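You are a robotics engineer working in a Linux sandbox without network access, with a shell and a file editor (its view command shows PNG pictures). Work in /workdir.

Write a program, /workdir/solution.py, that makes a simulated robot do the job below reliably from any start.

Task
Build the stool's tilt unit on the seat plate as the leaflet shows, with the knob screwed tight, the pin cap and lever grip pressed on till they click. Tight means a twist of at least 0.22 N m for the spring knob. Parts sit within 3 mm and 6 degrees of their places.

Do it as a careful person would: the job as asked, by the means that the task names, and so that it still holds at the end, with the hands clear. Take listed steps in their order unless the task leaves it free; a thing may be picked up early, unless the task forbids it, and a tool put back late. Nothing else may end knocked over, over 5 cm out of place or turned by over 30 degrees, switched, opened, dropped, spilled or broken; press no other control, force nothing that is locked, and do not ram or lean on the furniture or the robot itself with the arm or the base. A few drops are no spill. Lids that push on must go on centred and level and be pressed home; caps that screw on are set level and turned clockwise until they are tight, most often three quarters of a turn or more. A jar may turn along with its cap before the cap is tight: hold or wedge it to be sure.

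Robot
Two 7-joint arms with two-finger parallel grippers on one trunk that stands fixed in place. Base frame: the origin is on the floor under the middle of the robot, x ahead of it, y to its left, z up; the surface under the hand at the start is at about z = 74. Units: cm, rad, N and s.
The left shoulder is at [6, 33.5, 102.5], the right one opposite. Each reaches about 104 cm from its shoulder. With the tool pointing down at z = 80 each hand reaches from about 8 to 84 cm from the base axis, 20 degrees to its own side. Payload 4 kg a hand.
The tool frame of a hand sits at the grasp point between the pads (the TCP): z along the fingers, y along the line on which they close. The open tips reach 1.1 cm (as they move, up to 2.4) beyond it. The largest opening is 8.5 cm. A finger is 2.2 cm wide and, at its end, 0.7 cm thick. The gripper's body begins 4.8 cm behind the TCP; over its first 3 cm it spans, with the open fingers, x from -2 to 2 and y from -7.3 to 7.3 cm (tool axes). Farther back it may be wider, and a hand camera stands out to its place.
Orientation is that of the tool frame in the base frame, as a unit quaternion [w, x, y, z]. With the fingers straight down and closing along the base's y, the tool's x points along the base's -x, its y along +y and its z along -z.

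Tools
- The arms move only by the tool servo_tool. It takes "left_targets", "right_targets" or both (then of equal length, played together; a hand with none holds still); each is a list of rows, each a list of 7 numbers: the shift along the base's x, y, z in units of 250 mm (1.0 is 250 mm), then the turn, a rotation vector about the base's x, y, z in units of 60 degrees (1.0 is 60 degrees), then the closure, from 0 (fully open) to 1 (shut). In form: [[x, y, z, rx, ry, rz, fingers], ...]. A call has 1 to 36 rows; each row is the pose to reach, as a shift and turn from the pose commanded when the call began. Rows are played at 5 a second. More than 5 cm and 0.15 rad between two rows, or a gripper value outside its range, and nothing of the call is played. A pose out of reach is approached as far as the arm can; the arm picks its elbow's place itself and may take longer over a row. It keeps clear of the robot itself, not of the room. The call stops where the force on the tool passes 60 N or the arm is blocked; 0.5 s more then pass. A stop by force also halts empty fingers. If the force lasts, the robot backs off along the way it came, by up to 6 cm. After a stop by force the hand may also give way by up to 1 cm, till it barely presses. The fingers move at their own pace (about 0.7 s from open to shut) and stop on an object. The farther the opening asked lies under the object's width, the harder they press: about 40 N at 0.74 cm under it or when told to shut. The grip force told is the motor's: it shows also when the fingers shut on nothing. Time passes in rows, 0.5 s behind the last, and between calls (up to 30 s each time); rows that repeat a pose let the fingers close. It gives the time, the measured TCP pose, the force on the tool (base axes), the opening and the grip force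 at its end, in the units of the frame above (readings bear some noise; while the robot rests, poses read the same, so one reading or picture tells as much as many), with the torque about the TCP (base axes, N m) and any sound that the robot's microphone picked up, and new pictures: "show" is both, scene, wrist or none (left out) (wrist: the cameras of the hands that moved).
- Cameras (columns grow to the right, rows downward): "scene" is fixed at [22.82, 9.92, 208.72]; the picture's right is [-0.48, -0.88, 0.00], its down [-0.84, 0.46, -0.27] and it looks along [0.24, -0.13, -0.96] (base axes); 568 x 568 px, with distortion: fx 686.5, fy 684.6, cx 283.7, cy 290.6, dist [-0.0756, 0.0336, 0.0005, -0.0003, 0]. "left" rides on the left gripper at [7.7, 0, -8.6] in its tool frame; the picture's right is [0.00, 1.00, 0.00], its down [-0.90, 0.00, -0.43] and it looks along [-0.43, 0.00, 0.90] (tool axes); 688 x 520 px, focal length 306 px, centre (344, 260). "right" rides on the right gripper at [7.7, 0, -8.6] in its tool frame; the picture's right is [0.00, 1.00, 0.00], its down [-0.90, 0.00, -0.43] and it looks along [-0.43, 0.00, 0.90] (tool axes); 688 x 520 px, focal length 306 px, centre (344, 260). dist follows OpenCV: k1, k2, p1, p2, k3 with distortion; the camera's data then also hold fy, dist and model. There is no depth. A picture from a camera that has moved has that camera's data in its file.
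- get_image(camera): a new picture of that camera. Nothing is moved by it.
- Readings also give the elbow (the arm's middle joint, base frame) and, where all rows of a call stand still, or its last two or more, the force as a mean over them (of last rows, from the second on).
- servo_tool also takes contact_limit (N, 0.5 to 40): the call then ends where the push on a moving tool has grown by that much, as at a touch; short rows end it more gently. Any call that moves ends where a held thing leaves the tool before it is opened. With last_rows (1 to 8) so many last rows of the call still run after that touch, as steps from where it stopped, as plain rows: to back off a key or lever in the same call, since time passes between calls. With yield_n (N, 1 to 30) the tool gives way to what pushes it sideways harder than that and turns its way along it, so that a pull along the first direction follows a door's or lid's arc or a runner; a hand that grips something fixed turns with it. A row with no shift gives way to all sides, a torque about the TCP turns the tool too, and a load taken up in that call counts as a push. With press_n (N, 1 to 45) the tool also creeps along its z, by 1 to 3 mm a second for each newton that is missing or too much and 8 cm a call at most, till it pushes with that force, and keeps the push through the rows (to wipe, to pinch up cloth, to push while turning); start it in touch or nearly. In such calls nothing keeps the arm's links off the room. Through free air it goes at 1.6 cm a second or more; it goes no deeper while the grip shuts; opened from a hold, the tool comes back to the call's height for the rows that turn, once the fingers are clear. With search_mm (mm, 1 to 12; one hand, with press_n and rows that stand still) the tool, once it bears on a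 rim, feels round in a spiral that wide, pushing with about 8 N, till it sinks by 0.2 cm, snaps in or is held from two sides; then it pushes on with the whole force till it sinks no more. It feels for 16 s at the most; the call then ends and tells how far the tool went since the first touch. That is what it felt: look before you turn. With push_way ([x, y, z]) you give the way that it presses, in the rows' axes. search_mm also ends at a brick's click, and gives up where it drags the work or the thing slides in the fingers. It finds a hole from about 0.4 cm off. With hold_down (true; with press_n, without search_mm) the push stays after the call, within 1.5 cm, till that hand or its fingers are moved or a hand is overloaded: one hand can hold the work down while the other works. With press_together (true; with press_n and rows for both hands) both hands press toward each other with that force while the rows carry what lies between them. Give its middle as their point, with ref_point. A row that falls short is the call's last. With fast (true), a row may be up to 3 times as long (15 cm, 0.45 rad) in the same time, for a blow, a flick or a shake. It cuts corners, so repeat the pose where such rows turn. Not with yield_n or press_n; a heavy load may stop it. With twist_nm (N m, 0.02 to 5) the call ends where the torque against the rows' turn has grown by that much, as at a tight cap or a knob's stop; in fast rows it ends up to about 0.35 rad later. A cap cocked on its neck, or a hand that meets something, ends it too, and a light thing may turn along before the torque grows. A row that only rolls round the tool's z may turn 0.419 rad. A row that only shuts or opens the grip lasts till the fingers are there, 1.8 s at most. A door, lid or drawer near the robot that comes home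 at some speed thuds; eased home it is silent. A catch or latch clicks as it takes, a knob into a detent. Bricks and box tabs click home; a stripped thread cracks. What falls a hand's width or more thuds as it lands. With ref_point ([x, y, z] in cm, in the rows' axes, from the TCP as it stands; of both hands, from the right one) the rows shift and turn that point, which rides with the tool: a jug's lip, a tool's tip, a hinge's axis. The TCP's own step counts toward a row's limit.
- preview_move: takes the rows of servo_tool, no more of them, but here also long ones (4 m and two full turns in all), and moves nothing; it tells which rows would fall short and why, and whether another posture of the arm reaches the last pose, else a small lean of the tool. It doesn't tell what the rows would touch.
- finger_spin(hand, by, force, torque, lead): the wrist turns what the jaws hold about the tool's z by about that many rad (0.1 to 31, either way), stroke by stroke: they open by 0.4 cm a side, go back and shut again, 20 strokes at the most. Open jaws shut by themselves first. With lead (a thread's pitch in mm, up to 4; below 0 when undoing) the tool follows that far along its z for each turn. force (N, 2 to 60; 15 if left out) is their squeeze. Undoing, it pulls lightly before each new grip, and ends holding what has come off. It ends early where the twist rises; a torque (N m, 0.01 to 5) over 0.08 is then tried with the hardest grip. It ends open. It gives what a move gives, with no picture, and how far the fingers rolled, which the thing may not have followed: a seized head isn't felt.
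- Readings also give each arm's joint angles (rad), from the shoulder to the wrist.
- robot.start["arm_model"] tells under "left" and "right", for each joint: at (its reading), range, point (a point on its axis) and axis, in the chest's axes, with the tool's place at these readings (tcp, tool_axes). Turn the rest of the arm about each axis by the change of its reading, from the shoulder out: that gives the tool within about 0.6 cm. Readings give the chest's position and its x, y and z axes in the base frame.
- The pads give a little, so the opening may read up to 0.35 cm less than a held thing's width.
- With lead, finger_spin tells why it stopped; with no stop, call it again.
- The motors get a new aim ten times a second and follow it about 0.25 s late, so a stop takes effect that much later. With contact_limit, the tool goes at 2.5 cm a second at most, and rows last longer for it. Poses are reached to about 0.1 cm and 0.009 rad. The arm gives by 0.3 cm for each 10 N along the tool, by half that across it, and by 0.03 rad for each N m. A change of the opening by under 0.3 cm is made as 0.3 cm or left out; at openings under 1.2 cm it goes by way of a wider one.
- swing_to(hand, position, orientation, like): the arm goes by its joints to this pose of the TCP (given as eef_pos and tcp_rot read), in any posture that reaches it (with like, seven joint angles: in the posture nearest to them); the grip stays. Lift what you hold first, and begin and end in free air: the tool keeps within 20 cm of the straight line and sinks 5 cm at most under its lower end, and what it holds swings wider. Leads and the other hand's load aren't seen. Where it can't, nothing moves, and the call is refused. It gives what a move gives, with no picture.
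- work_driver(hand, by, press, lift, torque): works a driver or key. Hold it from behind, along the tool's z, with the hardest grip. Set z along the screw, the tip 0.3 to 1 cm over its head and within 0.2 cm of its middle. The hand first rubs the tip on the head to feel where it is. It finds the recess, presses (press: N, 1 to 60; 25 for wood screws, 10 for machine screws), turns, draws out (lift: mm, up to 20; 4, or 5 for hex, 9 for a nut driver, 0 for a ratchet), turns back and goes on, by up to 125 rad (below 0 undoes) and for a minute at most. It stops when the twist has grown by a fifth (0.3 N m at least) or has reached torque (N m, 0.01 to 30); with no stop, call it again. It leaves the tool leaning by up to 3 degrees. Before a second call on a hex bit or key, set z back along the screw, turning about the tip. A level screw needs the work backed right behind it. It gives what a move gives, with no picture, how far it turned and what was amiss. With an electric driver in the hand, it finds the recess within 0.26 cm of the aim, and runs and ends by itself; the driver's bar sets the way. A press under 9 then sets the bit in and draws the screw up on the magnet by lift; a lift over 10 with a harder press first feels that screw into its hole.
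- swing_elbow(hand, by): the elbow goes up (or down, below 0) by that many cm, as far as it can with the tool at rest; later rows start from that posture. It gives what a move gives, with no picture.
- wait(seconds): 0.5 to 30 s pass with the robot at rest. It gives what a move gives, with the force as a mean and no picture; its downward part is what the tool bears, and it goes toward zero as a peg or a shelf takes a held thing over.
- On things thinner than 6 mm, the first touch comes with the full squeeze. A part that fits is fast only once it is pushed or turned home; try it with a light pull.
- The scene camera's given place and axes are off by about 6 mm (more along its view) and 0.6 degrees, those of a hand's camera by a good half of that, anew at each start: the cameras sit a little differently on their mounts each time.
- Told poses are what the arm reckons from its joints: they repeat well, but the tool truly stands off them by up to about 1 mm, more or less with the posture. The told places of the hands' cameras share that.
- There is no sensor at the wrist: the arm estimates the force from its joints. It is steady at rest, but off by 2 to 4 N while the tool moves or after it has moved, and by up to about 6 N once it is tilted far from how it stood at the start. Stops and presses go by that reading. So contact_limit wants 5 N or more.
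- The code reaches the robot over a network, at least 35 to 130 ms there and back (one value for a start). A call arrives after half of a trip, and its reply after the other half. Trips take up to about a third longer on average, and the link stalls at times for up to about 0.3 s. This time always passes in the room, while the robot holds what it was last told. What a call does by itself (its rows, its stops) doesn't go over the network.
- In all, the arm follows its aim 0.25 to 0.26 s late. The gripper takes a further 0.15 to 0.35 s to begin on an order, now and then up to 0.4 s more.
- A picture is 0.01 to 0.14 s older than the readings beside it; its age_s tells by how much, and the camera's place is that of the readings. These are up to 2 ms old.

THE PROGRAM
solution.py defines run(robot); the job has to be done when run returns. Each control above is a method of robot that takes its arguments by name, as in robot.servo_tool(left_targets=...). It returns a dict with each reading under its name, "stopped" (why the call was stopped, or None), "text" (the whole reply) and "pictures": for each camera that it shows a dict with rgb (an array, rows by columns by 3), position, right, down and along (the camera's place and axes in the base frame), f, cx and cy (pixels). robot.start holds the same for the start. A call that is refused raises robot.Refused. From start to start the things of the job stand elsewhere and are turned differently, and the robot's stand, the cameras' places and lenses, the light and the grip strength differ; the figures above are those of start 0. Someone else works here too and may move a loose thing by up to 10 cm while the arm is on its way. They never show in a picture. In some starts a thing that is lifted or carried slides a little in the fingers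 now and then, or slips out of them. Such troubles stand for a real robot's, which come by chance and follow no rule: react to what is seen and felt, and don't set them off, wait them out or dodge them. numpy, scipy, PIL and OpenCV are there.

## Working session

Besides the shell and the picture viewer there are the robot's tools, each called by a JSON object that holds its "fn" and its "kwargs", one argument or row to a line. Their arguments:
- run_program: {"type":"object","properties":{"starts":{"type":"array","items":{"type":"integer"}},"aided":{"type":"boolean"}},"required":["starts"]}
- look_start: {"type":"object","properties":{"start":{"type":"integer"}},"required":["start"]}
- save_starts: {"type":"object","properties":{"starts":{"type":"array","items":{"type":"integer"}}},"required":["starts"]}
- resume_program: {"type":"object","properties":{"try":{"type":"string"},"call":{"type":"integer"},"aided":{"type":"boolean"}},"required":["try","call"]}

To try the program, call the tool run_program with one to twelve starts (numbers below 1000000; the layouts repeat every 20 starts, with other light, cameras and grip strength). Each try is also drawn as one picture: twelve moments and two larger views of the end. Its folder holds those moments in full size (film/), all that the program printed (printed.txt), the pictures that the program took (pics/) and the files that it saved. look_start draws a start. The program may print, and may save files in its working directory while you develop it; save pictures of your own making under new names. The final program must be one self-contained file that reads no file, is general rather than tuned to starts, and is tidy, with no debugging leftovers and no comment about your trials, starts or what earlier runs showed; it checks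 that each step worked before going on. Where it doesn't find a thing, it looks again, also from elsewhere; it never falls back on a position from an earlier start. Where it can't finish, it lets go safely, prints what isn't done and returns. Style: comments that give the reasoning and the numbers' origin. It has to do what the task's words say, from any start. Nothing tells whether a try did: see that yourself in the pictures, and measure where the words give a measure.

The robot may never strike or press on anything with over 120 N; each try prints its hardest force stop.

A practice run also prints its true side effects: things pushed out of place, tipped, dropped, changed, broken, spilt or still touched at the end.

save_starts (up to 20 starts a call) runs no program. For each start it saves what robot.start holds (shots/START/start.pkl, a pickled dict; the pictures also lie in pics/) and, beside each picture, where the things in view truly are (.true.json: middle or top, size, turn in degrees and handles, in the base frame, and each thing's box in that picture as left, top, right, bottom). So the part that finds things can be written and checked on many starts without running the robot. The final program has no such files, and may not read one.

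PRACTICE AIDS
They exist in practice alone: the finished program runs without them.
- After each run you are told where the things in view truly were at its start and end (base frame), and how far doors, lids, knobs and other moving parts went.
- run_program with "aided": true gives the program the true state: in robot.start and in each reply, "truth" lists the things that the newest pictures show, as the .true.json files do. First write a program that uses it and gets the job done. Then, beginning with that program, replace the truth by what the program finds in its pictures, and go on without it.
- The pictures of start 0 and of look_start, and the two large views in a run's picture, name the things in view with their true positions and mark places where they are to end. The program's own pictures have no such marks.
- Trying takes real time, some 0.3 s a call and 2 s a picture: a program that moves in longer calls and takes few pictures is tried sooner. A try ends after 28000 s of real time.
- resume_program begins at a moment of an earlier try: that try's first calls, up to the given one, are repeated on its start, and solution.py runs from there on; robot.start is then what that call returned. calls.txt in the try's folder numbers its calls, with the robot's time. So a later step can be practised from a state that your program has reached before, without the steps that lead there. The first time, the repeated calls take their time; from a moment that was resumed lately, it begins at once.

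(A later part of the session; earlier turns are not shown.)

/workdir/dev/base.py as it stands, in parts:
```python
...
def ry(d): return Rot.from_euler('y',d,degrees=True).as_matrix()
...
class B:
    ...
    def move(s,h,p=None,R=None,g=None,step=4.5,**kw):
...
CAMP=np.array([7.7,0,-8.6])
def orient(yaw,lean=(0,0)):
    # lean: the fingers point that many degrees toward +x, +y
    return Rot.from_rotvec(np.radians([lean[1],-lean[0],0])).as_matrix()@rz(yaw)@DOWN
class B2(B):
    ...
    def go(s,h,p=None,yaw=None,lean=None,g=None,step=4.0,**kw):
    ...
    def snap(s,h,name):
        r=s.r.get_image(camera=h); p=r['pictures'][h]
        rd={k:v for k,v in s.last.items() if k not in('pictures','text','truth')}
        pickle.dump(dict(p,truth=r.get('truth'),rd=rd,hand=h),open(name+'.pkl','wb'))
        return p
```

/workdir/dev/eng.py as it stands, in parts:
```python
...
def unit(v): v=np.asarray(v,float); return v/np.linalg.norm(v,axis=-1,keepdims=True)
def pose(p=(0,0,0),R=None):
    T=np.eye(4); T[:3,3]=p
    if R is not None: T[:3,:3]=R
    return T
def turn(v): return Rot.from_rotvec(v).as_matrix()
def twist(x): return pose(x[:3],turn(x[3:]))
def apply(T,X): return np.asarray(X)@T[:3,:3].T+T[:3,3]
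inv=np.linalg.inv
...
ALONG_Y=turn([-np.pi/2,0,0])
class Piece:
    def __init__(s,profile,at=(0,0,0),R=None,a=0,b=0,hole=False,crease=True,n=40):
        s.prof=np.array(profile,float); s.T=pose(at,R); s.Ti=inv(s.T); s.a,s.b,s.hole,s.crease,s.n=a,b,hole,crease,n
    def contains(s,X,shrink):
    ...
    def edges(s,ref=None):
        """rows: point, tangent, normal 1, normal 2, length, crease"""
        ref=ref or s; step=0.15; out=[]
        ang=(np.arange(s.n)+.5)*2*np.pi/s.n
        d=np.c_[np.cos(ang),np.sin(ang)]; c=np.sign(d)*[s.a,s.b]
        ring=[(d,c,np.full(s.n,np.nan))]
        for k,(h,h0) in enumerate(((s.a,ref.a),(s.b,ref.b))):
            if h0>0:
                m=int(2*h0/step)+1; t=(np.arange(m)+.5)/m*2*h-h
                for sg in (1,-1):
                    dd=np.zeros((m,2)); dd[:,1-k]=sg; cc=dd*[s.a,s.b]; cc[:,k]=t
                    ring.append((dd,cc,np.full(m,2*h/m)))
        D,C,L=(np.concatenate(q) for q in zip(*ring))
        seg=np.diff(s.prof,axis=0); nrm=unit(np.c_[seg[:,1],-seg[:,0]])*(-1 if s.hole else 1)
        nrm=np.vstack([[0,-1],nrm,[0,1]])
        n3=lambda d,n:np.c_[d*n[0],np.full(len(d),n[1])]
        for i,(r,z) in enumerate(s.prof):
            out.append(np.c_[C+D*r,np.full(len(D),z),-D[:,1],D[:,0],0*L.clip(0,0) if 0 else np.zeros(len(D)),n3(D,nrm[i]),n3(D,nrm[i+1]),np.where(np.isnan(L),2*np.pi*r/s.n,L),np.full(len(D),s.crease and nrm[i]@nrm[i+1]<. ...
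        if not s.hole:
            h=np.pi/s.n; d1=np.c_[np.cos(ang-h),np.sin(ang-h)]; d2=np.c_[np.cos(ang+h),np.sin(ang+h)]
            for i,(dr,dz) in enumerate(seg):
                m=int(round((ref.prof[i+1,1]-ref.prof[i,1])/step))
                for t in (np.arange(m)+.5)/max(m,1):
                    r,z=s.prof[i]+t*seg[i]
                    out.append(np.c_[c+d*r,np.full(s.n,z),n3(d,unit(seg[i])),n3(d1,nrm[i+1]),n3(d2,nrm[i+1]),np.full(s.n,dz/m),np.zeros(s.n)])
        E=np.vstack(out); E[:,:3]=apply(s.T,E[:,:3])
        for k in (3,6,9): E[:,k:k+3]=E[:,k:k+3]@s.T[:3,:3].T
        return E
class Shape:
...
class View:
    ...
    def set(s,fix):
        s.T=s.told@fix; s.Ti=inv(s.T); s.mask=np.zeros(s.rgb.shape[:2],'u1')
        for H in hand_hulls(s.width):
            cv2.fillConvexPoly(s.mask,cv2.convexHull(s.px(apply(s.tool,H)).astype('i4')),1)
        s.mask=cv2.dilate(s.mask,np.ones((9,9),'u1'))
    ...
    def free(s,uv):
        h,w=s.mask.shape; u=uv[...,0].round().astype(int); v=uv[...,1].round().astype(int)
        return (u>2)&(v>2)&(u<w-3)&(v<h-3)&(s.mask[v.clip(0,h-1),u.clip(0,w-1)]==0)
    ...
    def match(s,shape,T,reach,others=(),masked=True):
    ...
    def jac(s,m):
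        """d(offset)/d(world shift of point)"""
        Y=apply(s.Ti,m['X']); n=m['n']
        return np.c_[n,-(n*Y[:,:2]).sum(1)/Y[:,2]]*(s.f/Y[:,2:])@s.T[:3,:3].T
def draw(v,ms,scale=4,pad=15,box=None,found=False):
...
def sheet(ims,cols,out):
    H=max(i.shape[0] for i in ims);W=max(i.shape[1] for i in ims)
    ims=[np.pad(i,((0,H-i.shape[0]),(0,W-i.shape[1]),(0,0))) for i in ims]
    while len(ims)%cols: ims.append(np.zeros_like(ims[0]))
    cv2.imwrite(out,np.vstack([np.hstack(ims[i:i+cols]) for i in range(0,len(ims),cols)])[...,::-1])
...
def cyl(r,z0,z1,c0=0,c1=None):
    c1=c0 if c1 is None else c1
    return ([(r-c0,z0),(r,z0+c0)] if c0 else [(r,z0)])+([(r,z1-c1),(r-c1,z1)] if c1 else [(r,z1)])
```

View /workdir/pics/a.png

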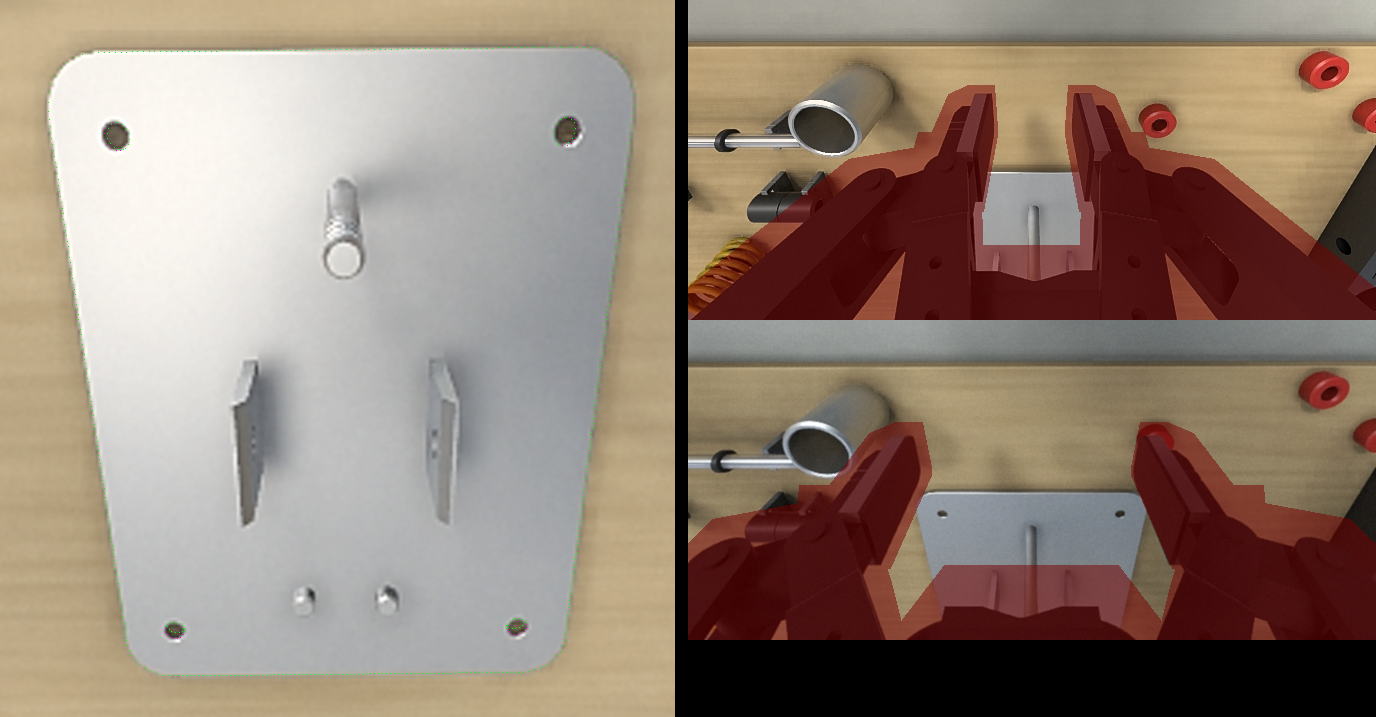

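```bash
cd /workdir; python3 - <<'E'
import re
s=open('dev/eng.py').read()
s=s.replace("crease=True,n=40):","crease=True,n=40,foot=True):").replace("s.prof=np.array(profile,float);","s.foot=foot; s.prof=np.array(profile,float);")
s=s.replace("""        for i,(r,z) in enumerate(s.prof):
""","""        for i,(r,z) in enumerate(s.prof):
            if i==0 and not s.foot: continue
""")
s+='''
np.set_printoptions(suppress=True,linewidth=200)
def bundle(views,objs,fix,reaches=(8,5,3,2,2,1.5,1.5),kin=(.05,.0015),calib=True,verbose=True):
    """objs: dicts with T, sig, build, th, free (names), views (optional idx)"""
    hands=['left','right']; err=[np.zeros(6) for v in views]; fx={h:fix[h].copy() for h in hands}
    for o in objs: o.setdefault('T0',o['T'].copy()); o.setdefault('ref',o['build'](**o['th']))
    for r in reaches:
        n=12+6*len(views)+sum(6+len(o['free']) for o in objs); H=np.zeros((n,n)); b=np.zeros(n)
        def prior(k,sig,val): 
            for j,(sg,x) in enumerate(zip(sig,val)): H[k+j,k+j]+=1/sg**2; b[k+j]-=x/sg**2
        for a,h in enumerate(hands): prior(6*a,[.3]*3+[.007]*3 if calib else [1e-4]*6,fx[h] if calib else np.zeros(6))
        for a,v in enumerate(views): v.set(twist(fx[v.hand])@twist(err[a])); prior(12+6*a,[kin[0]]*3+[kin[1]]*3,err[a])
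        k=12+6*len(views)
        for o in objs:
            T=o['T']; S=o['S']=o['build'](**o['th'],ref=o['ref']); o['k']=k
            dE=[(o['build'](**{**o['th'],q:o['th'][q]+1e-3},ref=o['ref']).E[:,:3]-S.E[:,:3])*1e3 for q in o['free']]
            prior(k,o['sig'],np.r_[T[:3,3]-o['T0'][:3,3],Rot.from_matrix(T[:3,:3]@o['T0'][:3,:3].T).as_rotvec()]); prior(k+6,[.1]*len(dE),[0]*len(dE)); o['ms']={}
            for a,v in enumerate(views):
                if 'views' in o and a not in o['views']: continue
                m=v.match(S,T,r,o.get('others',()),o.get('masked',True))
                if m is None: continue
                o['ms'][a]=m
                J=v.jac(m); Jc=J@v.T[:3,:3]; Jc=-np.c_[Jc,np.cross(apply(v.Ti,m['X']),Jc)]
                A=np.column_stack([Jc,Jc,J,np.cross(m['X']-T[:3,3],J)]+[(J*(e[m['i']]@T[:3,:3].T)).sum(1) for e in dE])
                idx=np.r_[6*hands.index(v.hand)+np.arange(6),12+6*a+np.arange(6),k+np.arange(6+len(dE))]
                w=m['w']/(1+(m['d']/(.4*r))**2)/.5**2
                H[np.ix_(idx,idx)]+=A.T@(A*w[:,None]); b[idx]+=A.T@(w*m['d'])
            k+=6+len(dE)
        x=np.linalg.solve(H,b); sd=np.sqrt(np.diag(inv(H)))
        for a,h in enumerate(hands): fx[h]+=x[6*a:6*a+6]
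        for a in range(len(views)): err[a]+=x[12+6*a:18+6*a]
        for o in objs:
            k=o['k']; o['T'][:3,3]+=x[k:k+3]; o['T'][:3,:3]=turn(x[k+3:k+6])@o['T'][:3,:3]
            for j,q in enumerate(o['free']): o['th'][q]+=x[k+6+j]
    if verbose:
      for o in objs:
        k=o['k']; print(o.get('name'),o['T'][:3,3].round(3),np.degrees(Rot.from_matrix(o['T'][:3,:3]).as_rotvec()).round(2),sd[k:k+3].round(3),' '.join(f"{q}={o['th'][q]:.3f}({sd[k+6+j]:.3f})" for j,q in enumerate(o['free'])))
      if calib:
        for a,h in enumerate(hands): print(h,fx[h][:3].round(3),np.degrees(fx[h][3:]).round(2),sd[6*a:6*a+3].round(3))
    return fx,err
'''
open('dev/eng.py','w').write(s)
E
cat > dev/geo.py <<'E'
from eng import *
def plate(t=.4,cr=1.5,hx=8,hy=6.2,hr=.35,sx=-6.5,sr=.4,sh=10.8,px=6.5,py=1.5,pr=.4,ph=1.2,lx=1.6,l0=2.7,l1=3.05,lh=4.5,lz=2.9,lr=.55,lo=0,A=10,B=8,ref=None):
    P=[Piece(cyl(cr,0,t),a=A-cr,b=B-cr,foot=False)]
    P+=[Piece(cyl(hr,0,t),at=(hx*i,hy*j,0),hole=True,n=16,foot=False) for i in (1,-1) for j in (1,-1)]
    P+=[Piece(cyl(sr,t,sh,0,.08),at=(sx,0,0),foot=False,n=24)]
    P+=[Piece(cyl(pr,t,ph,0,.08),at=(px,py*j,0),foot=False,n=24) for j in (1,-1)]
    for j in (1,-1):
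        P+=[Piece(cyl(.02,t,lh),at=(lo,j*(l0+l1)/2,0),a=lx-.02,b=(l1-l0)/2-.02,n=8,foot=False)]
        P+=[Piece(cyl(lr,-(l1-l0)/2,(l1-l0)/2),at=(lo,j*(l0+l1)/2,lz),R=ALONG_Y,hole=True,n=20)]
    return Shape(*P,ref=ref)
import inspect
def obj(build,T,free=None,sig=(1,1,1,.002,.002,.05),fixed='',**th):
    d={k:p.default for k,p in inspect.signature(build).parameters.items() if k!='ref'}; d.update(th)
    return dict(name=build.__name__,build=build,T=T,th=d,free=[k for k in d if k not in fixed.split()] if free is None else free.split(),sig=sig)
E
cat > t4.py <<'E'
import sys; sys.path.insert(0,'dev')
from geo import *
V=[View(f'runs/005_start0/cal_{h}_{i}.pkl') for h in ('left','right') for i in range(10)]
Z={'left':np.zeros(6),'right':np.zeros(6)}
o=obj(plate,pose([68.2,-.1,74.9]),free='')
fx,err=bundle(V,[o],Z)
o=obj(plate,o['T'],fixed='A t')
fx,err=bundle(V,[o],fx,reaches=(4,3,3,2,2,2,1.5,1.5))
print(np.std(err,0).round(4))
pickle.dump((fx,o['T']),open('dev/fix0.pkl','wb'))
sheet([draw(V[a],[o['ms'][a]],650) for a in (5,8,16,17)],2,'pics/a.png')
E
time python3 t4.py
```

```text
plate [68.293 -0.044 74.832] [ 0.01 -0.21  0.11] [0.02  0.016 0.041] 
left [-0.06  0.11 -0.19] [0.2  0.12 0.19] [0.019 0.023 0.042]
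right [ 0.237 -0.072  0.152] [ 0.03 -0.05  0.12] [0.019 0.024 0.042]
plate [68.325 -0.045 74.772] [-0.01 -0.12  0.13] [0.021 0.016 0.043] cr=1.627(0.008) hx=8.015(0.004) hy=6.206(0.004) hr=0.331(0.003) sx=-6.493(0.005) sr=0.385(0.002) sh=10.811(0.013) px=6.736(0.014) py=1.470(0.007) pr=0.291(0.008) ph=0.952(0.030) lx=1.763(0.004) l0=2.670(0.003) l1=3.031(0.003) lh=4.342(0.009) lz=2.942(0.011) lr=0.528(0.008) lo=0.074(0.005) B=7.981(0.002)
left [-0.049  0.069 -0.079] [0.18 0.1  0.14] [0.019 0.023 0.044]
right [ 0.24  -0.121  0.262] [ 0.   -0.04  0.09] [0.019 0.024 0.044]
[0.0399 0.0405 0.0288 0.0014 0.0008 0.0005]
real	0m8.575s
user	0m13.464s
sys	0m0.176s
```

View /workdir/pics/a.png

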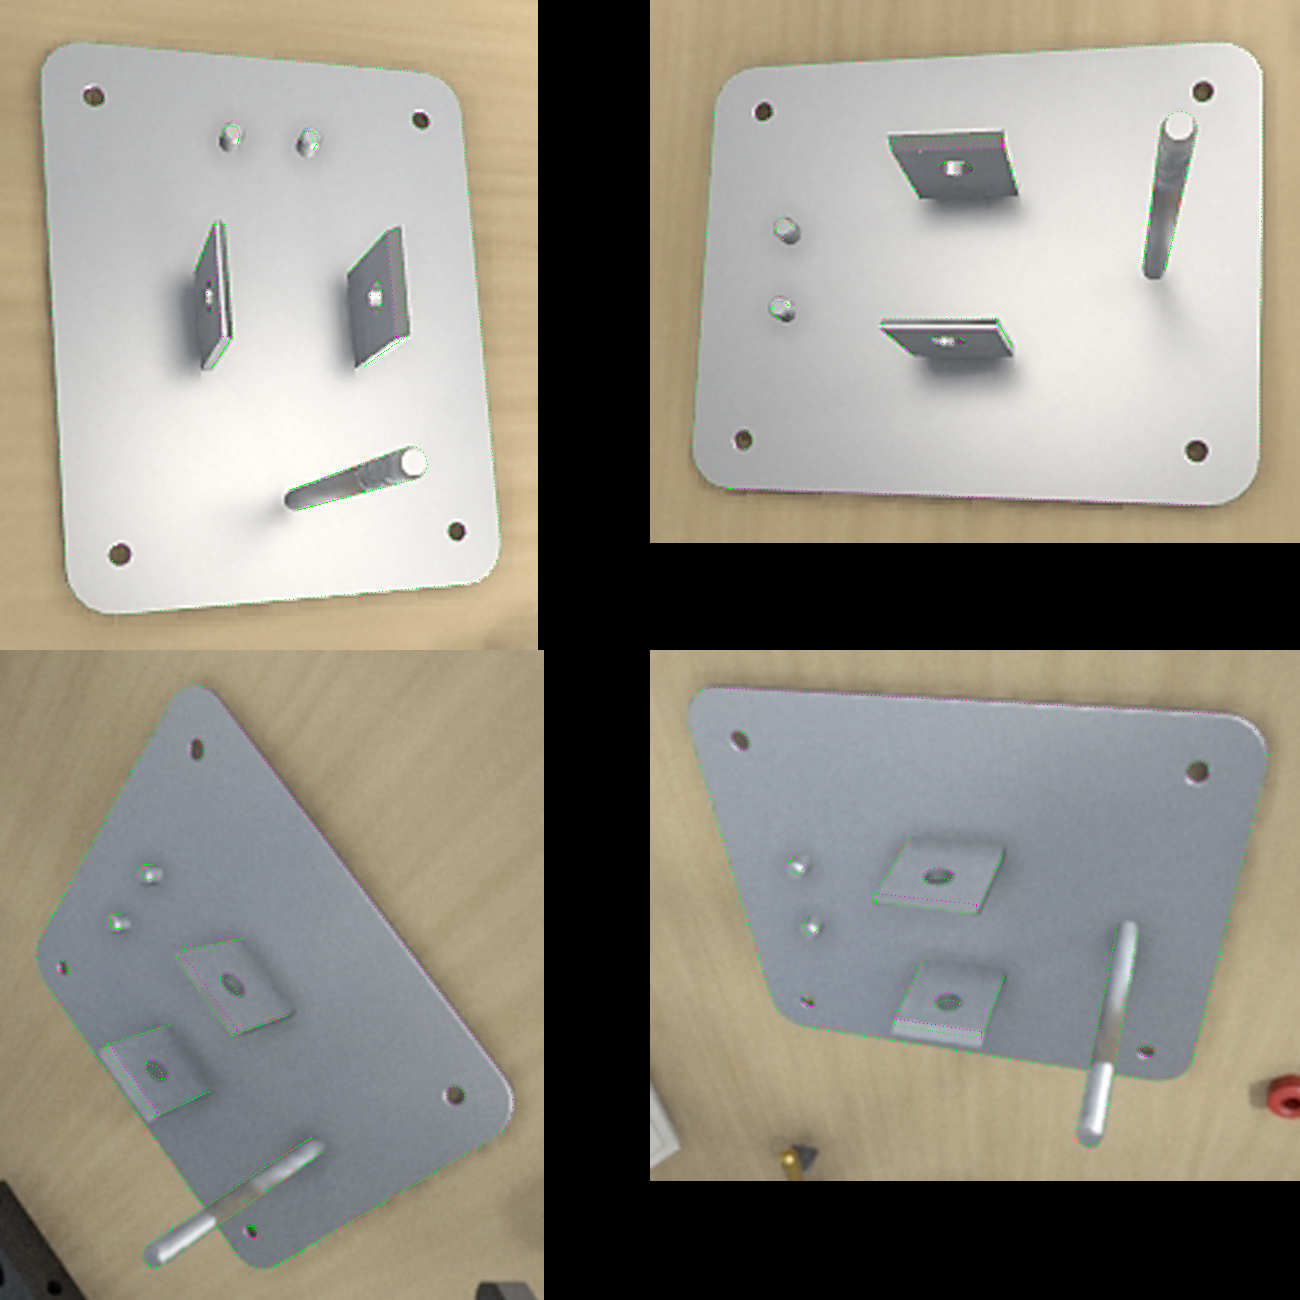

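```bash
cd /workdir; python3 - <<'E'
import pickle,cv2,numpy as np
for s in range(20):
    st=pickle.load(open(f'shots/{s}/start.pkl','rb')); o=[]
    for c in ('left','right'):
        p=st['pictures'][c]; g=cv2.cvtColor(p['rgb'],cv2.COLOR_RGB2GRAY).astype('f4')
        a=np.abs(cv2.Sobel(g,-1,1,0,ksize=1))[300:]; b=np.abs(cv2.Sobel(cv2.GaussianBlur(g,(0,0),2),-1,1,0,ksize=1))[300:]
        m=b>np.percentile(b,99); 
        o.append((round(float(np.sqrt((a[m]**2).mean()/(b[m]**2).mean())),2),round(float(cv2.Laplacian(g,-1)[490:515,310:380].std()),1),int(np.percentile(g,80)),p['f'],'dist' in p))
    print(s,o)
E
cat > solution.py <<'E'
import sys; sys.path.insert(0,'/workdir/dev')
from base import *
def run(robot):
    b=B2(robot); TR=robot.start['truth']
    O=np.array([t for t in TR if t['name']=='seat plate'][0]['centre']); O[2]=74.9
    def look(h,t,d,yaw,lean,name):
        R=orient(yaw,lean); dd=R@ry(5)@np.array([-0.43,0,0.9]); dd/=np.linalg.norm(dd)
        p=np.array(t)-dd*d-R@CAMP
        zs=max(p[2],91); q=b.pose(h)[0]
        if q[2]<90: b.go(h,[q[0]-1,q[1],91],step=4.8)
        b.go(h,[p[0]-1,p[1],zs],yaw,lean,step=4.8); b.go(h,p,step=3)
        b.last=robot.wait(seconds=0.7); b.snap(h,name)
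    for h,o,sg in (('left','right',1),('right','left',-1)):
        b.go(o,[42,-45*sg,104],0,(0,0))
        for i,(yaw,lean,d) in enumerate([(0,(10,0),29),(90,(15,-10),29),(180,(30,-15),29),(270,(15,-20),29)]):
            look(h,O,d,yaw*sg,(lean[0],lean[1]*sg),f'cal_{h}_{i}')
        look(h,O+[3,0,2],20,270*sg,(20,-25*sg),f'cal_{h}_4')
        look(h,O+[6.7,0,1],18,270*sg,(25,-15*sg),f'cal_{h}_5')
        look(h,O+[6.7,0,1],18,90*sg,(25,-15*sg),f'cal_{h}_6')
        look(h,O+[-6.5,0,10],16,0,(15,0),f'cal_{h}_7')
        names={'left':['pivot pin','rocker housing','rubber stop'],'right':['lift sleeve','spring seat','coil spring','spring disc','spring knob','lever rod','pin cap','lever grip']}[h]
        for n in names:
            t=[t for t in TR if t['name']==n][0]['centre']
            far=max(0,np.hypot(t[0]-6,t[1]-33.5*sg)-62)*2
            for i,(yaw,lean) in enumerate([(0,(10+far*.7,0)),(90,(far,20*sg)),(270,(far+5,-20*sg))]):
                look(h,t,24 if 'hous' in n else 18.5,yaw*sg,lean,f"{n.split()[1] if n!='coil spring' else 'spring'}_{i}")
        q=b.pose(h)[0]; b.go(h,[q[0]-3,q[1],98])
E
```

```text
0 [(2.5, 3.5, 154, 305.8, False), (1.92, 14.0, 162, 305.8, False)]
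1 [(2.16, 6.8, 149, 305.8, False), (2.18, 5.9, 148, 305.8, False)]
2 [(2.29, 3.3, 155, 305.8, False), (1.97, 2.6, 168, 305.8, False)]
3 [(2.13, 20.6, 114, 305.8, False), (1.75, 3.1, 129, 305.8, False)]
4 [(2.08, 6.7, 154, 305.8, False), (2.39, 3.7, 123, 305.8, False)]
5 [(1.87, 5.6, 149, 305.8, False), (2.45, 57.1, 175, 305.8, False)]
6 [(2.41, 3.6, 138, 305.8, False), (2.63, 3.6, 146, 305.8, False)]
7 [(2.44, 3.5, 132, 305.8, False), (1.97, 7.1, 129, 305.8, False)]
8 [(1.92, 2.9, 168, 305.8, False), (2.18, 15.4, 158, 305.8, False)]
9 [(1.71, 6.1, 154, 305.8, False), (2.12, 3.5, 165, 305.8, False)]
10 [(1.85, 13.6, 105, 305.8, False), (2.07, 3.8, 143, 305.8, False)]
11 [(2.69, 69.8, 128, 305.8, False), (1.78, 10.0, 148, 305.8, False)]
12 [(1.74, 9.7, 127, 305.8, False), (2.21, 4.3, 135, 305.8, False)]
13 [(2.04, 4.9, 153, 305.8, False), (2.28, 6.1, 137, 305.8, False)]
14 [(2.69, 4.1, 135, 305.8, False), (2.42, 21.5, 143, 305.8, False)]
15 [(2.03, 3.2, 132, 305.8, False), (2.22, 6.7, 134, 305.8, False)]
16 [(2.03, 26.7, 179, 305.8, False), (2.21, 2.7, 202, 305.8, False)]
17 [(2.49, 3.8, 130, 305.8, False), (1.78, 4.7, 133, 305.8, False)]
18 [(2.48, 2.8, 136, 305.8, False), (1.86, 3.1, 136, 305.8, False)]
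19 [(2.27, 43.9, 167, 305.8, False), (2.12, 6.0, 146, 305.8, False)]
```

{"fn": "run_program", "kwargs": {
  "starts": [6],
  "aided": true
}}

```text
start 6: the program crashed; ended at 142 s after 98 calls; force stops 0; side effects: none; picture: runs/006_start6/film.png
truly, at the start (base frame, cm): rubber stop middle [53.9, 12.6, 75.4], turned -134.0 degrees; rubber stop middle [50.2, -1.4, 75.4], turned 133.0 degrees; rubber stop middle [55.1, 3.0, 75.4], turned -157.0 degrees; rocker housing middle [61.3, 21.1, 76.4], turned 107.0 degrees; pivot pin middle [79.1, 14.2, 76.8], turned 0.0 degrees; lift sleeve middle [66.7, -20.7, 76.9], turned -90.0 degrees; spring seat middle [66.7, -27.7, 75.6], turned -90.0 degrees; coil spring middle [73.8, -29.9, 76.9], turned 67.0 degrees; spring disc middle [81.7, -23.2, 76.0], turned -90.0 degrees; lever rod middle [54.2, -27.2, 76.8], turned -180.0 degrees; pin cap middle [59.6, -32.4, 76.8], turned 0.0 degrees; spring knob middle [83.9, -32.0, 76.2], turned 86.0 degrees; lever grip middle [59.6, -23.1, 76.8], turned 0.0 degrees; orange t-shirt middle [70.3, -57.0, 76.4], its own corners (two of the hem, then the upper outer ends) [[51.5, -57.3, 74.2], [67.8, -54.3, 74.1], [60.3, -48.4, 74.1], [69.7, -68.9, 76.5]], the middle of its top edge [69.7, -52.9, 78.8], 21% lying open; seat plate middle [68.2, -7.2, 80.3], turned -90.0 degrees
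truly, at the end (base frame, cm): rubber stop middle [53.9, 12.6, 75.4], turned -134.0 degrees; rubber stop middle [50.2, -1.4, 75.4], turned 133.0 degrees; rubber stop middle [55.1, 3.0, 75.4], turned -157.0 degrees; rocker housing middle [61.3, 21.1, 76.4], turned 107.0 degrees; pivot pin middle [79.1, 14.2, 76.8], turned 0.0 degrees; lift sleeve middle [66.7, -20.7, 76.9], turned -90.0 degrees; spring seat middle [66.7, -27.7, 75.6], turned -90.0 degrees; coil spring middle [73.8, -29.9, 76.9], turned 67.0 degrees; spring disc middle [81.7, -23.2, 76.0], turned -90.0 degrees; lever rod middle [54.2, -27.2, 76.8], turned -180.0 degrees; pin cap middle [59.6, -32.4, 76.8], turned 0.0 degrees; spring knob middle [83.9, -32.0, 76.2], turned 86.0 degrees; lever grip middle [59.6, -23.1, 76.8], turned 0.0 degrees; seat plate middle [68.2, -7.2, 80.3], turned -90.0 degrees; tilt kit board middle [79.2, -7.2, 75.4], turned -90.0 degrees; tilt leaflet middle [98.1, -7.2, 88.2], turned -90.0 degrees
short right [62.37 -7.95 92.97] [62.42 -7.25 92.65] 79.0 [1.021, 1.314, 1.874, 1.269, -1.487, 1.761, -3.06]
Traceback (most recent call last):
  File "solution.py", line 16, in run
    look(h,O,d,yaw*sg,(lean[0],lean[1]*sg),f'cal_{h}_{i}')
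    ~~~~^^^^^^^^^^^^^^^^^^^^^^^^^^^^^^^^^^^^^^^^^^^^^^^^^^
  File "solution.py", line 11, in look
    b.go(h,[p[0]-1,p[1],zs],yaw,lean,step=4.8); b.go(h,p,step=3)
                                                ~~~~^^^^^^^^^^^^
  File "/workdir/dev/base.py", line 46, in go
    s.last=s.r.servo_tool(**{h+'_targets':rows},**kw)
           ~~~~~~~~~~~~~~^^^^^^^^^^^^^^^^^^^^^^^^^^^^
Refused: row 1 steps farther than a row can; nothing moved
```

```bash
cd /workdir; cat > dev/kin.py <<'E'
from eng import *
SHOULDER=np.array([6,33.5,102.5]); UPPER,FORE,WRIST=42.1,31.45,30.95
def mirror(hand,T):
    M=np.diag([1,1 if hand=='left' else -1,1,1]); return M@T@M
def fk(hand,q):
    R=turn([0,0,-q[0]])@turn([0,q[1],0]); p=SHOULDER+UPPER*R[:,2]
    R=R@turn([0,0,q[2]])@turn([0,q[3],0]); p=p+FORE*R[:,2]
    R=R@turn([0,0,q[4]])@turn([0,q[5],0])@turn([0,0,q[6]+np.pi])
    return mirror(hand,pose(p+WRIST*R[:,2],R))
def ik(hand,T,swivels=np.radians([0,10,20,30,40,50,60])):
    T=mirror(hand,T); z=T[:3,2]; w=T[:3,3]-WRIST*z-SHOULDER; d=np.linalg.norm(w)
    if not 30<d<UPPER+FORE-.05: return None,np.inf
    w=w/d; side=unit(np.cross([0,0,1],w)); up=np.cross(w,side)
    c=(UPPER**2+d*d-FORE**2)/(2*UPPER*d); s=swivels[:,None]
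    u=c*w+np.sqrt(1-c*c)*(np.cos(s)*up+np.sin(s)*side); f=(d*w-UPPER*u)/FORE
    ang=lambda a,b,ax:np.arctan2((np.cross(a,b)*ax).sum(-1),(a*b).sum(-1))
    a2=unit(np.cross([0,0,1],u)); a4=unit(np.cross(u,f)); a6=unit(np.cross(f,z))
    q=np.c_[-np.arctan2(u[:,1],u[:,0]),np.arccos(u[:,2]),ang(a2,a4,u),ang(u,f,a4),ang(a4,a6,f),ang(f,z,a6),ang(a6,-T[:3,1],z)]
    over=lambda x:np.maximum(x,0)**2
    cost=((swivels-.4)/.6)**2*.3+over((abs(q[:,6])-2.6)/.2)+over((.6-q[:,5])/.15)+over((q[:,5]-1.7)/.12)+over((.65-q[:,3])/.2)+over((q[:,3]-2.1)/.15)+over((abs(q[:,4])-1.5)/.4)
    k=cost.argmin(); return q[k],cost[k]
if __name__=='__main__':
    import glob
    for f in sorted(glob.glob('runs/005_start0/cal_*.pkl'))[::3]:
        v=View(f); q=np.array(v.raw['rd'][v.hand+'_joint angles']); T=fk(v.hand,q); q2,c=ik(v.hand,v.tool)
        print((T[:3,3]-v.tool[:3,3]).round(2),Rot.from_matrix(T[:3,:3]@v.tool[:3,:3].T).magnitude().round(3),q,q2.round(2),round(c,2))
E
python3 dev/kin.py
cat >> dev/base.py <<'E'
import kin
def swing(b,h,p,R):
    q,c=kin.ik(h,kin.pose(p,R))
    if q is None or c>12: print('no ik',h,p,c); return False
    x,y,z,w=Rot.from_matrix(R).as_quat(); t=b.last['t']
    try: b.last=b.r.swing_to(hand=h,position=list(map(float,p)),orientation=[w,x,y,z],like=q.tolist())
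    except b.r.Refused as e: print('refused',e); return False
    print(h,round(b.last['t']-t,1),round(c,1),(b.pose(h)[0]-p).round(2),(np.array(b.last[h+'_joint angles'])-q).round(2),b.last['stopped'])
    return True
E
python3 - <<'E'
s=open('/workdir/solution.py').read()
s=s.replace("""        if q[2]<90: b.go(h,[q[0]-1,q[1],91],step=4.8)
        b.go(h,[p[0]-1,p[1],zs],yaw,lean,step=4.8); b.go(h,p,step=3)
""","""        if q[2]<90: b.move(h,[q[0]-1,q[1],91],step=4.8)
        if not swing(b,h,np.array([p[0]-1,p[1],zs]),R): return
        b.move(h,p,R,step=3)
""").replace("b.go(o,[42,-45*sg,104],0,(0,0))","swing(b,o,np.array([42,-45*sg,104]),orient(-45*sg+0*sg) if 0 else orient(-20*sg))").replace("b.go(h,[q[0]-3,q[1],98])","b.move(h,[q[0]-3,q[1],98])").replace("(180,(30,-15),29)","(180,(20,5),29)")
open('/workdir/solution.py','w').write(s)
E
```

```text
Traceback (most recent call last):
  File "/workdir/dev/kin.py", line 26, in <module>
    print((T[:3,3]-v.tool[:3,3]).round(2),Rot.from_matrix(T[:3,:3]@v.tool[:3,:3].T).magnitude().round(3),q,q2.round(2),round(c,2))
                                          ^^^^^^^^^^^^^^^^^^^^^^^^^^^^^^^^^^^^^^^^^^^^^^^^^^^^^^^^^^^
AttributeError: 'float' object has no attribute 'round'
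```

{"fn": "run_program", "kwargs": {
  "starts": [6],
  "aided": true
}}

```text
start 6: the program ran to its end; ended at 533 s after 237 calls; force stops 0; side effects: none; picture: runs/007_start6/film.png
truly, at the start (base frame, cm): rubber stop middle [53.9, 12.6, 75.4], turned -134.0 degrees; rubber stop middle [50.2, -1.4, 75.4], turned 133.0 degrees; rubber stop middle [55.1, 3.0, 75.4], turned -157.0 degrees; rocker housing middle [61.3, 21.1, 76.4], turned 107.0 degrees; pivot pin middle [79.1, 14.2, 76.8], turned 0.0 degrees; lift sleeve middle [66.7, -20.7, 76.9], turned -90.0 degrees; spring seat middle [66.7, -27.7, 75.6], turned -90.0 degrees; coil spring middle [73.8, -29.9, 76.9], turned 67.0 degrees; spring disc middle [81.7, -23.2, 76.0], turned -90.0 degrees; lever rod middle [54.2, -27.2, 76.8], turned -180.0 degrees; pin cap middle [59.6, -32.4, 76.8], turned 0.0 degrees; spring knob middle [83.9, -32.0, 76.2], turned 86.0 degrees; lever grip middle [59.6, -23.1, 76.8], turned 0.0 degrees; orange t-shirt middle [70.3, -57.0, 76.4], its own corners (two of the hem, then the upper outer ends) [[51.5, -57.3, 74.2], [67.8, -54.3, 74.1], [60.3, -48.4, 74.1], [69.7, -68.9, 76.5]], the middle of its top edge [69.7, -52.9, 78.8], 21% lying open; seat plate middle [68.2, -7.2, 80.3], turned -90.0 degrees
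truly, at the end (base frame, cm): rubber stop middle [53.9, 12.6, 75.4], turned -134.0 degrees; rubber stop middle [50.2, -1.4, 75.4], turned 133.0 degrees; rubber stop middle [55.1, 3.0, 75.4], turned -157.0 degrees; rocker housing middle [61.3, 21.1, 76.4], turned 107.0 degrees; pivot pin middle [79.1, 14.2, 76.8], turned 0.0 degrees; lift sleeve middle [66.7, -20.7, 76.9], turned -90.0 degrees; spring seat middle [66.7, -27.7, 75.6], turned -90.0 degrees; coil spring middle [73.8, -29.9, 76.9], turned 66.0 degrees; spring disc middle [81.7, -23.2, 76.0], turned -90.0 degrees; lever rod middle [54.2, -27.2, 76.8], turned -180.0 degrees; pin cap middle [59.6, -32.4, 76.8], turned 0.0 degrees; spring knob middle [83.9, -32.0, 76.2], turned 86.0 degrees; lever grip middle [59.6, -23.1, 76.8], turned 0.0 degrees; seat plate middle [68.2, -7.2, 80.3], turned -90.0 degrees; tilt kit board middle [79.2, -7.2, 75.4], turned -90.0 degrees; orange t-shirt middle [70.3, -57.0, 76.4], its own corners (two of the hem, then the upper outer ends) [[51.5, -57.3, 74.2], [67.8, -54.3, 74.1], [60.3, -48.4, 74.1], [69.7, -68.9, 76.5]], the middle of its top edge [69.7, -52.9, 78.8], 21% lying open
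  0.03] None
right 6.2 0.0 [-0.02 -0.02 -0.05] [-0.    0.01  0.01 -0.01 -0.   -0.01  0.01] None
right 3.3 0.0 [ 0.04 -0.02  0.02] [-0.01  0.02 -0.01 -0.01  0.01 -0.    0.01] None
right 2.3 0.1 [-0.07 -0.01 -0.04] [ 0.02  0.    0.06 -0.02 -0.07 -0.02  0.07] None
right 1.4 0.0 [-0.03  0.07 -0.04] [ 0.02  0.    0.06 -0.01 -0.07 -0.02  0.06] None
right 9.9 0.0 [-0.04  0.06  0.05] [ 0.01  0.01  0.02 -0.02 -0.02  0.    0.03] None
right 5.0 0.0 [-0.    0.    0.03] [-0.02  0.01 -0.03 -0.    0.03 -0.   -0.01] None
right 1.8 0.0 [ 0.02 -0.02  0.01] [-0.02  0.02 -0.01 -0.01  0.01  0.    0.01] None
right 5.4 0.0 [-0.03  0.03 -0.02] [ 0.01  0.    0.05 -0.   -0.04 -0.02  0.03] None
right 8.4 0.0 [-0.01 -0.01 -0.04] [-0.01  0.02 -0.01 -0.02  0.02  0.01 -0.  ] None
right 13.0 0.0 [-0.05 -0.01  0.04] [-0.    0.02 -0.   -0.02  0.01 -0.    0.  ] None
right 5.3 0.0 [0.05 0.02 0.03] [ 0.    0.01  0.03 -0.01 -0.02 -0.01  0.02] None
right 8.1 0.0 [-0.02 -0.03 -0.05] [-0.01  0.01  0.   -0.01  0.01 -0.    0.01] None
right 12.8 0.0 [ 0.03 -0.06 -0.02] [-0.01  0.03 -0.01 -0.02  0.01  0.01  0.01] None
right 5.6 0.0 [0.03 0.01 0.02] [-0.02  0.02 -0.02 -0.02  0.01  0.01  0.01] None
right 7.5 0.0 [ 0.02 -0.02  0.  ] [ 0.02  0.01  0.05 -0.02 -0.04  0.01  0.05] None
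right 11.9 0.0 [-0.02 -0.03  0.01] [-0.02  0.02 -0.02 -0.01  0.02 -0.    0.  ] None
right 6.0 0.0 [ 0.02 -0.    0.  ] [ 0.    0.    0.03 -0.   -0.01 -0.02  0.01] None
right 9.3 0.3 [ 0.   -0.05 -0.03] [ 0.    0.04 -0.01 -0.02  0.03  0.01  0.01] None
right 14.6 0.0 [ 0.02  0.03 -0.01] [-0.01  0.02 -0.01 -0.02  0.01  0.    0.01] None
right 6.5 0.0 [-0.01  0.01  0.02] [ 0.01  0.    0.05 -0.01 -0.04 -0.03  0.02] None
right 6.7 0.3 [-0.04  0.01  0.02] [-0.02  0.   -0.02 -0.01  0.02  0.   -0.01] None
right 9.8 0.0 [-0.01 -0.03 -0.01] [-0.02  0.03 -0.01 -0.02  0.02  0.   -0.  ] None
right 5.8 0.0 [0.   0.   0.03] [ 0.    0.01  0.02 -0.01 -0.01 -0.01  0.03] None
right 7.3 0.0 [ 0.01 -0.06  0.02] [ 0.03  0.    0.07 -0.02 -0.04  0.01  0.06] None
right 12.4 0.0 [-0.04 -0.02 -0.01] [-0.    0.03 -0.   -0.02  0.02  0.01  0.  ] None
right 5.5 0.0 [-0.01  0.01 -0.04] [ 0.01  0.    0.04 -0.   -0.02 -0.02  0.02] None
right 7.5 0.0 [-0.05 -0.01  0.03] [ 0.02  0.    0.06 -0.02 -0.05  0.01  0.05] None
right 12.1 0.0 [-0.02  0.02  0.01] [-0.03  0.03 -0.03 -0.02  0.03  0.01 -0.01] None
right 5.6 0.0 [ 0.01 -0.03 -0.05] [-0.    0.01  0.01 -0.   -0.   -0.01  0.01] None
right 7.8 0.0 [ 0.04 -0.04  0.02] [ 0.03  0.    0.06 -0.02 -0.04  0.    0.05] None
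```

```bash
cd /workdir; grep -v "None$" runs/007_start6/printed.txt; cat > t4.py <<'E'
import sys,glob; sys.path.insert(0,'dev')
from geo import *
F=sorted(glob.glob('runs/007_start6/cal_*.pkl'))
V=[View(f) for f in F]
print(np.abs([v.tool[:3,3]-v.raw['rd'][v.hand+'_eef_pos'] for v in V]).max(0))
Z={'left':np.zeros(6),'right':np.zeros(6)}
th=dict(t=.3,cr=1.6,hr=.33,sh=10.7,px=6.7,pr=.3,ph=1.0,lx=1.75,l0=2.65,l1=3.05,lh=4.3,lz=2.8)
o=obj(plate,pose([68.2,-7.2,74.9]),free='',**th)
fx,err=bundle(V,[o],Z,reaches=(12,10,8,5,3,2,2))
o=obj(plate,o['T'],fixed='A t',**th)
fx,err=bundle(V,[o],fx,reaches=(4,3,3,2,2,2,1.5,1.5))
print(np.std(err,0).round(4))
pickle.dump((fx,o['T']),open('dev/fix6.pkl','wb'))
ims=[]
def crop(v,X,r,ms=None):
    u=v.px(np.array(X)); s=r*v.f/apply(v.Ti,X)[2]
    return draw(v,ms or [dict(uv=np.zeros((1,2)),sil=[0])],330,box=(max(0,int(u[0]-s)),max(0,int(u[1]-s)),int(u[0]+s),int(u[1]+s)))
T=o['T']
for a,X,r in ((5,[6.7,0,.6],2.6),(13,[6.7,0,.6],2.6),(14,[6.7,0,.6],2.6),(15,[-6.5,0,10],2),(4,[0,2.8,2.5],3),(12,[0,-2.8,2.5],3),(12,[0,2.8,2.5],3),(12,[-6.5,0,9],3)):
    ims.append(crop(V[a],apply(T,X),r,[o['ms'][a]]))
P=dict(pin=([79.1,14.2,76.8],5),sleeve=([66.7,-20.7,76.9],3.3),seat=([66.7,-27.7,75.6],2.6),spring=([73.8,-29.9,76.9],3.3),disc=([81.7,-23.2,76],2.6),knob=([83.9,-32,76.2],3.2),cap=([59.6,-32.4,76.8],2),grip=([59.6,-23.1,76.8],3))
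for n,(X,r) in P.items():
    for i in (0,2):
        v=View(f'runs/007_start6/{n}_{i}.pkl'); v.set(twist(fx[v.hand])); ims.append(crop(v,X,r))
sheet(ims,6,'pics/a.png')
E
time python3 t4.py
```

```text
[0.04529316 0.09508672 0.06326543]
plate [68.22  -7.124 74.81 ] [ 0.02 -0.14 -0.28] [0.022 0.016 0.048] 
left [0.308 0.124 0.074] [ 0.   -0.14  0.45] [0.023 0.03  0.047]
right [-0.125 -0.114 -0.424] [ 0.9  -0.09  0.21] [0.024 0.03  0.047]
plate [68.245 -7.127 74.755] [ 0.04 -0.07  0.08] [0.022 0.016 0.049] cr=1.628(0.007) hx=8.019(0.003) hy=6.213(0.004) hr=0.350(0.002) sx=-6.503(0.004) sr=0.389(0.001) sh=10.717(0.014) px=6.736(0.008) py=1.464(0.006) pr=0.293(0.005) ph=0.905(0.019) lx=1.801(0.002) l0=2.659(0.002) l1=3.037(0.003) lh=4.303(0.005) lz=2.839(0.006) lr=0.547(0.004) lo=0.006(0.004) B=7.991(0.002)
left [0.255 0.114 0.136] [0.05 0.02 0.15] [0.023 0.031 0.047]
right [-0.19  -0.432 -0.409] [ 0.27  0.08 -0.1 ] [0.023 0.031 0.048]
[0.0457 0.0628 0.0362 0.0019 0.0014 0.001 ]
real	0m6.412s
user	0m10.100s
sys	0m0.203s
```

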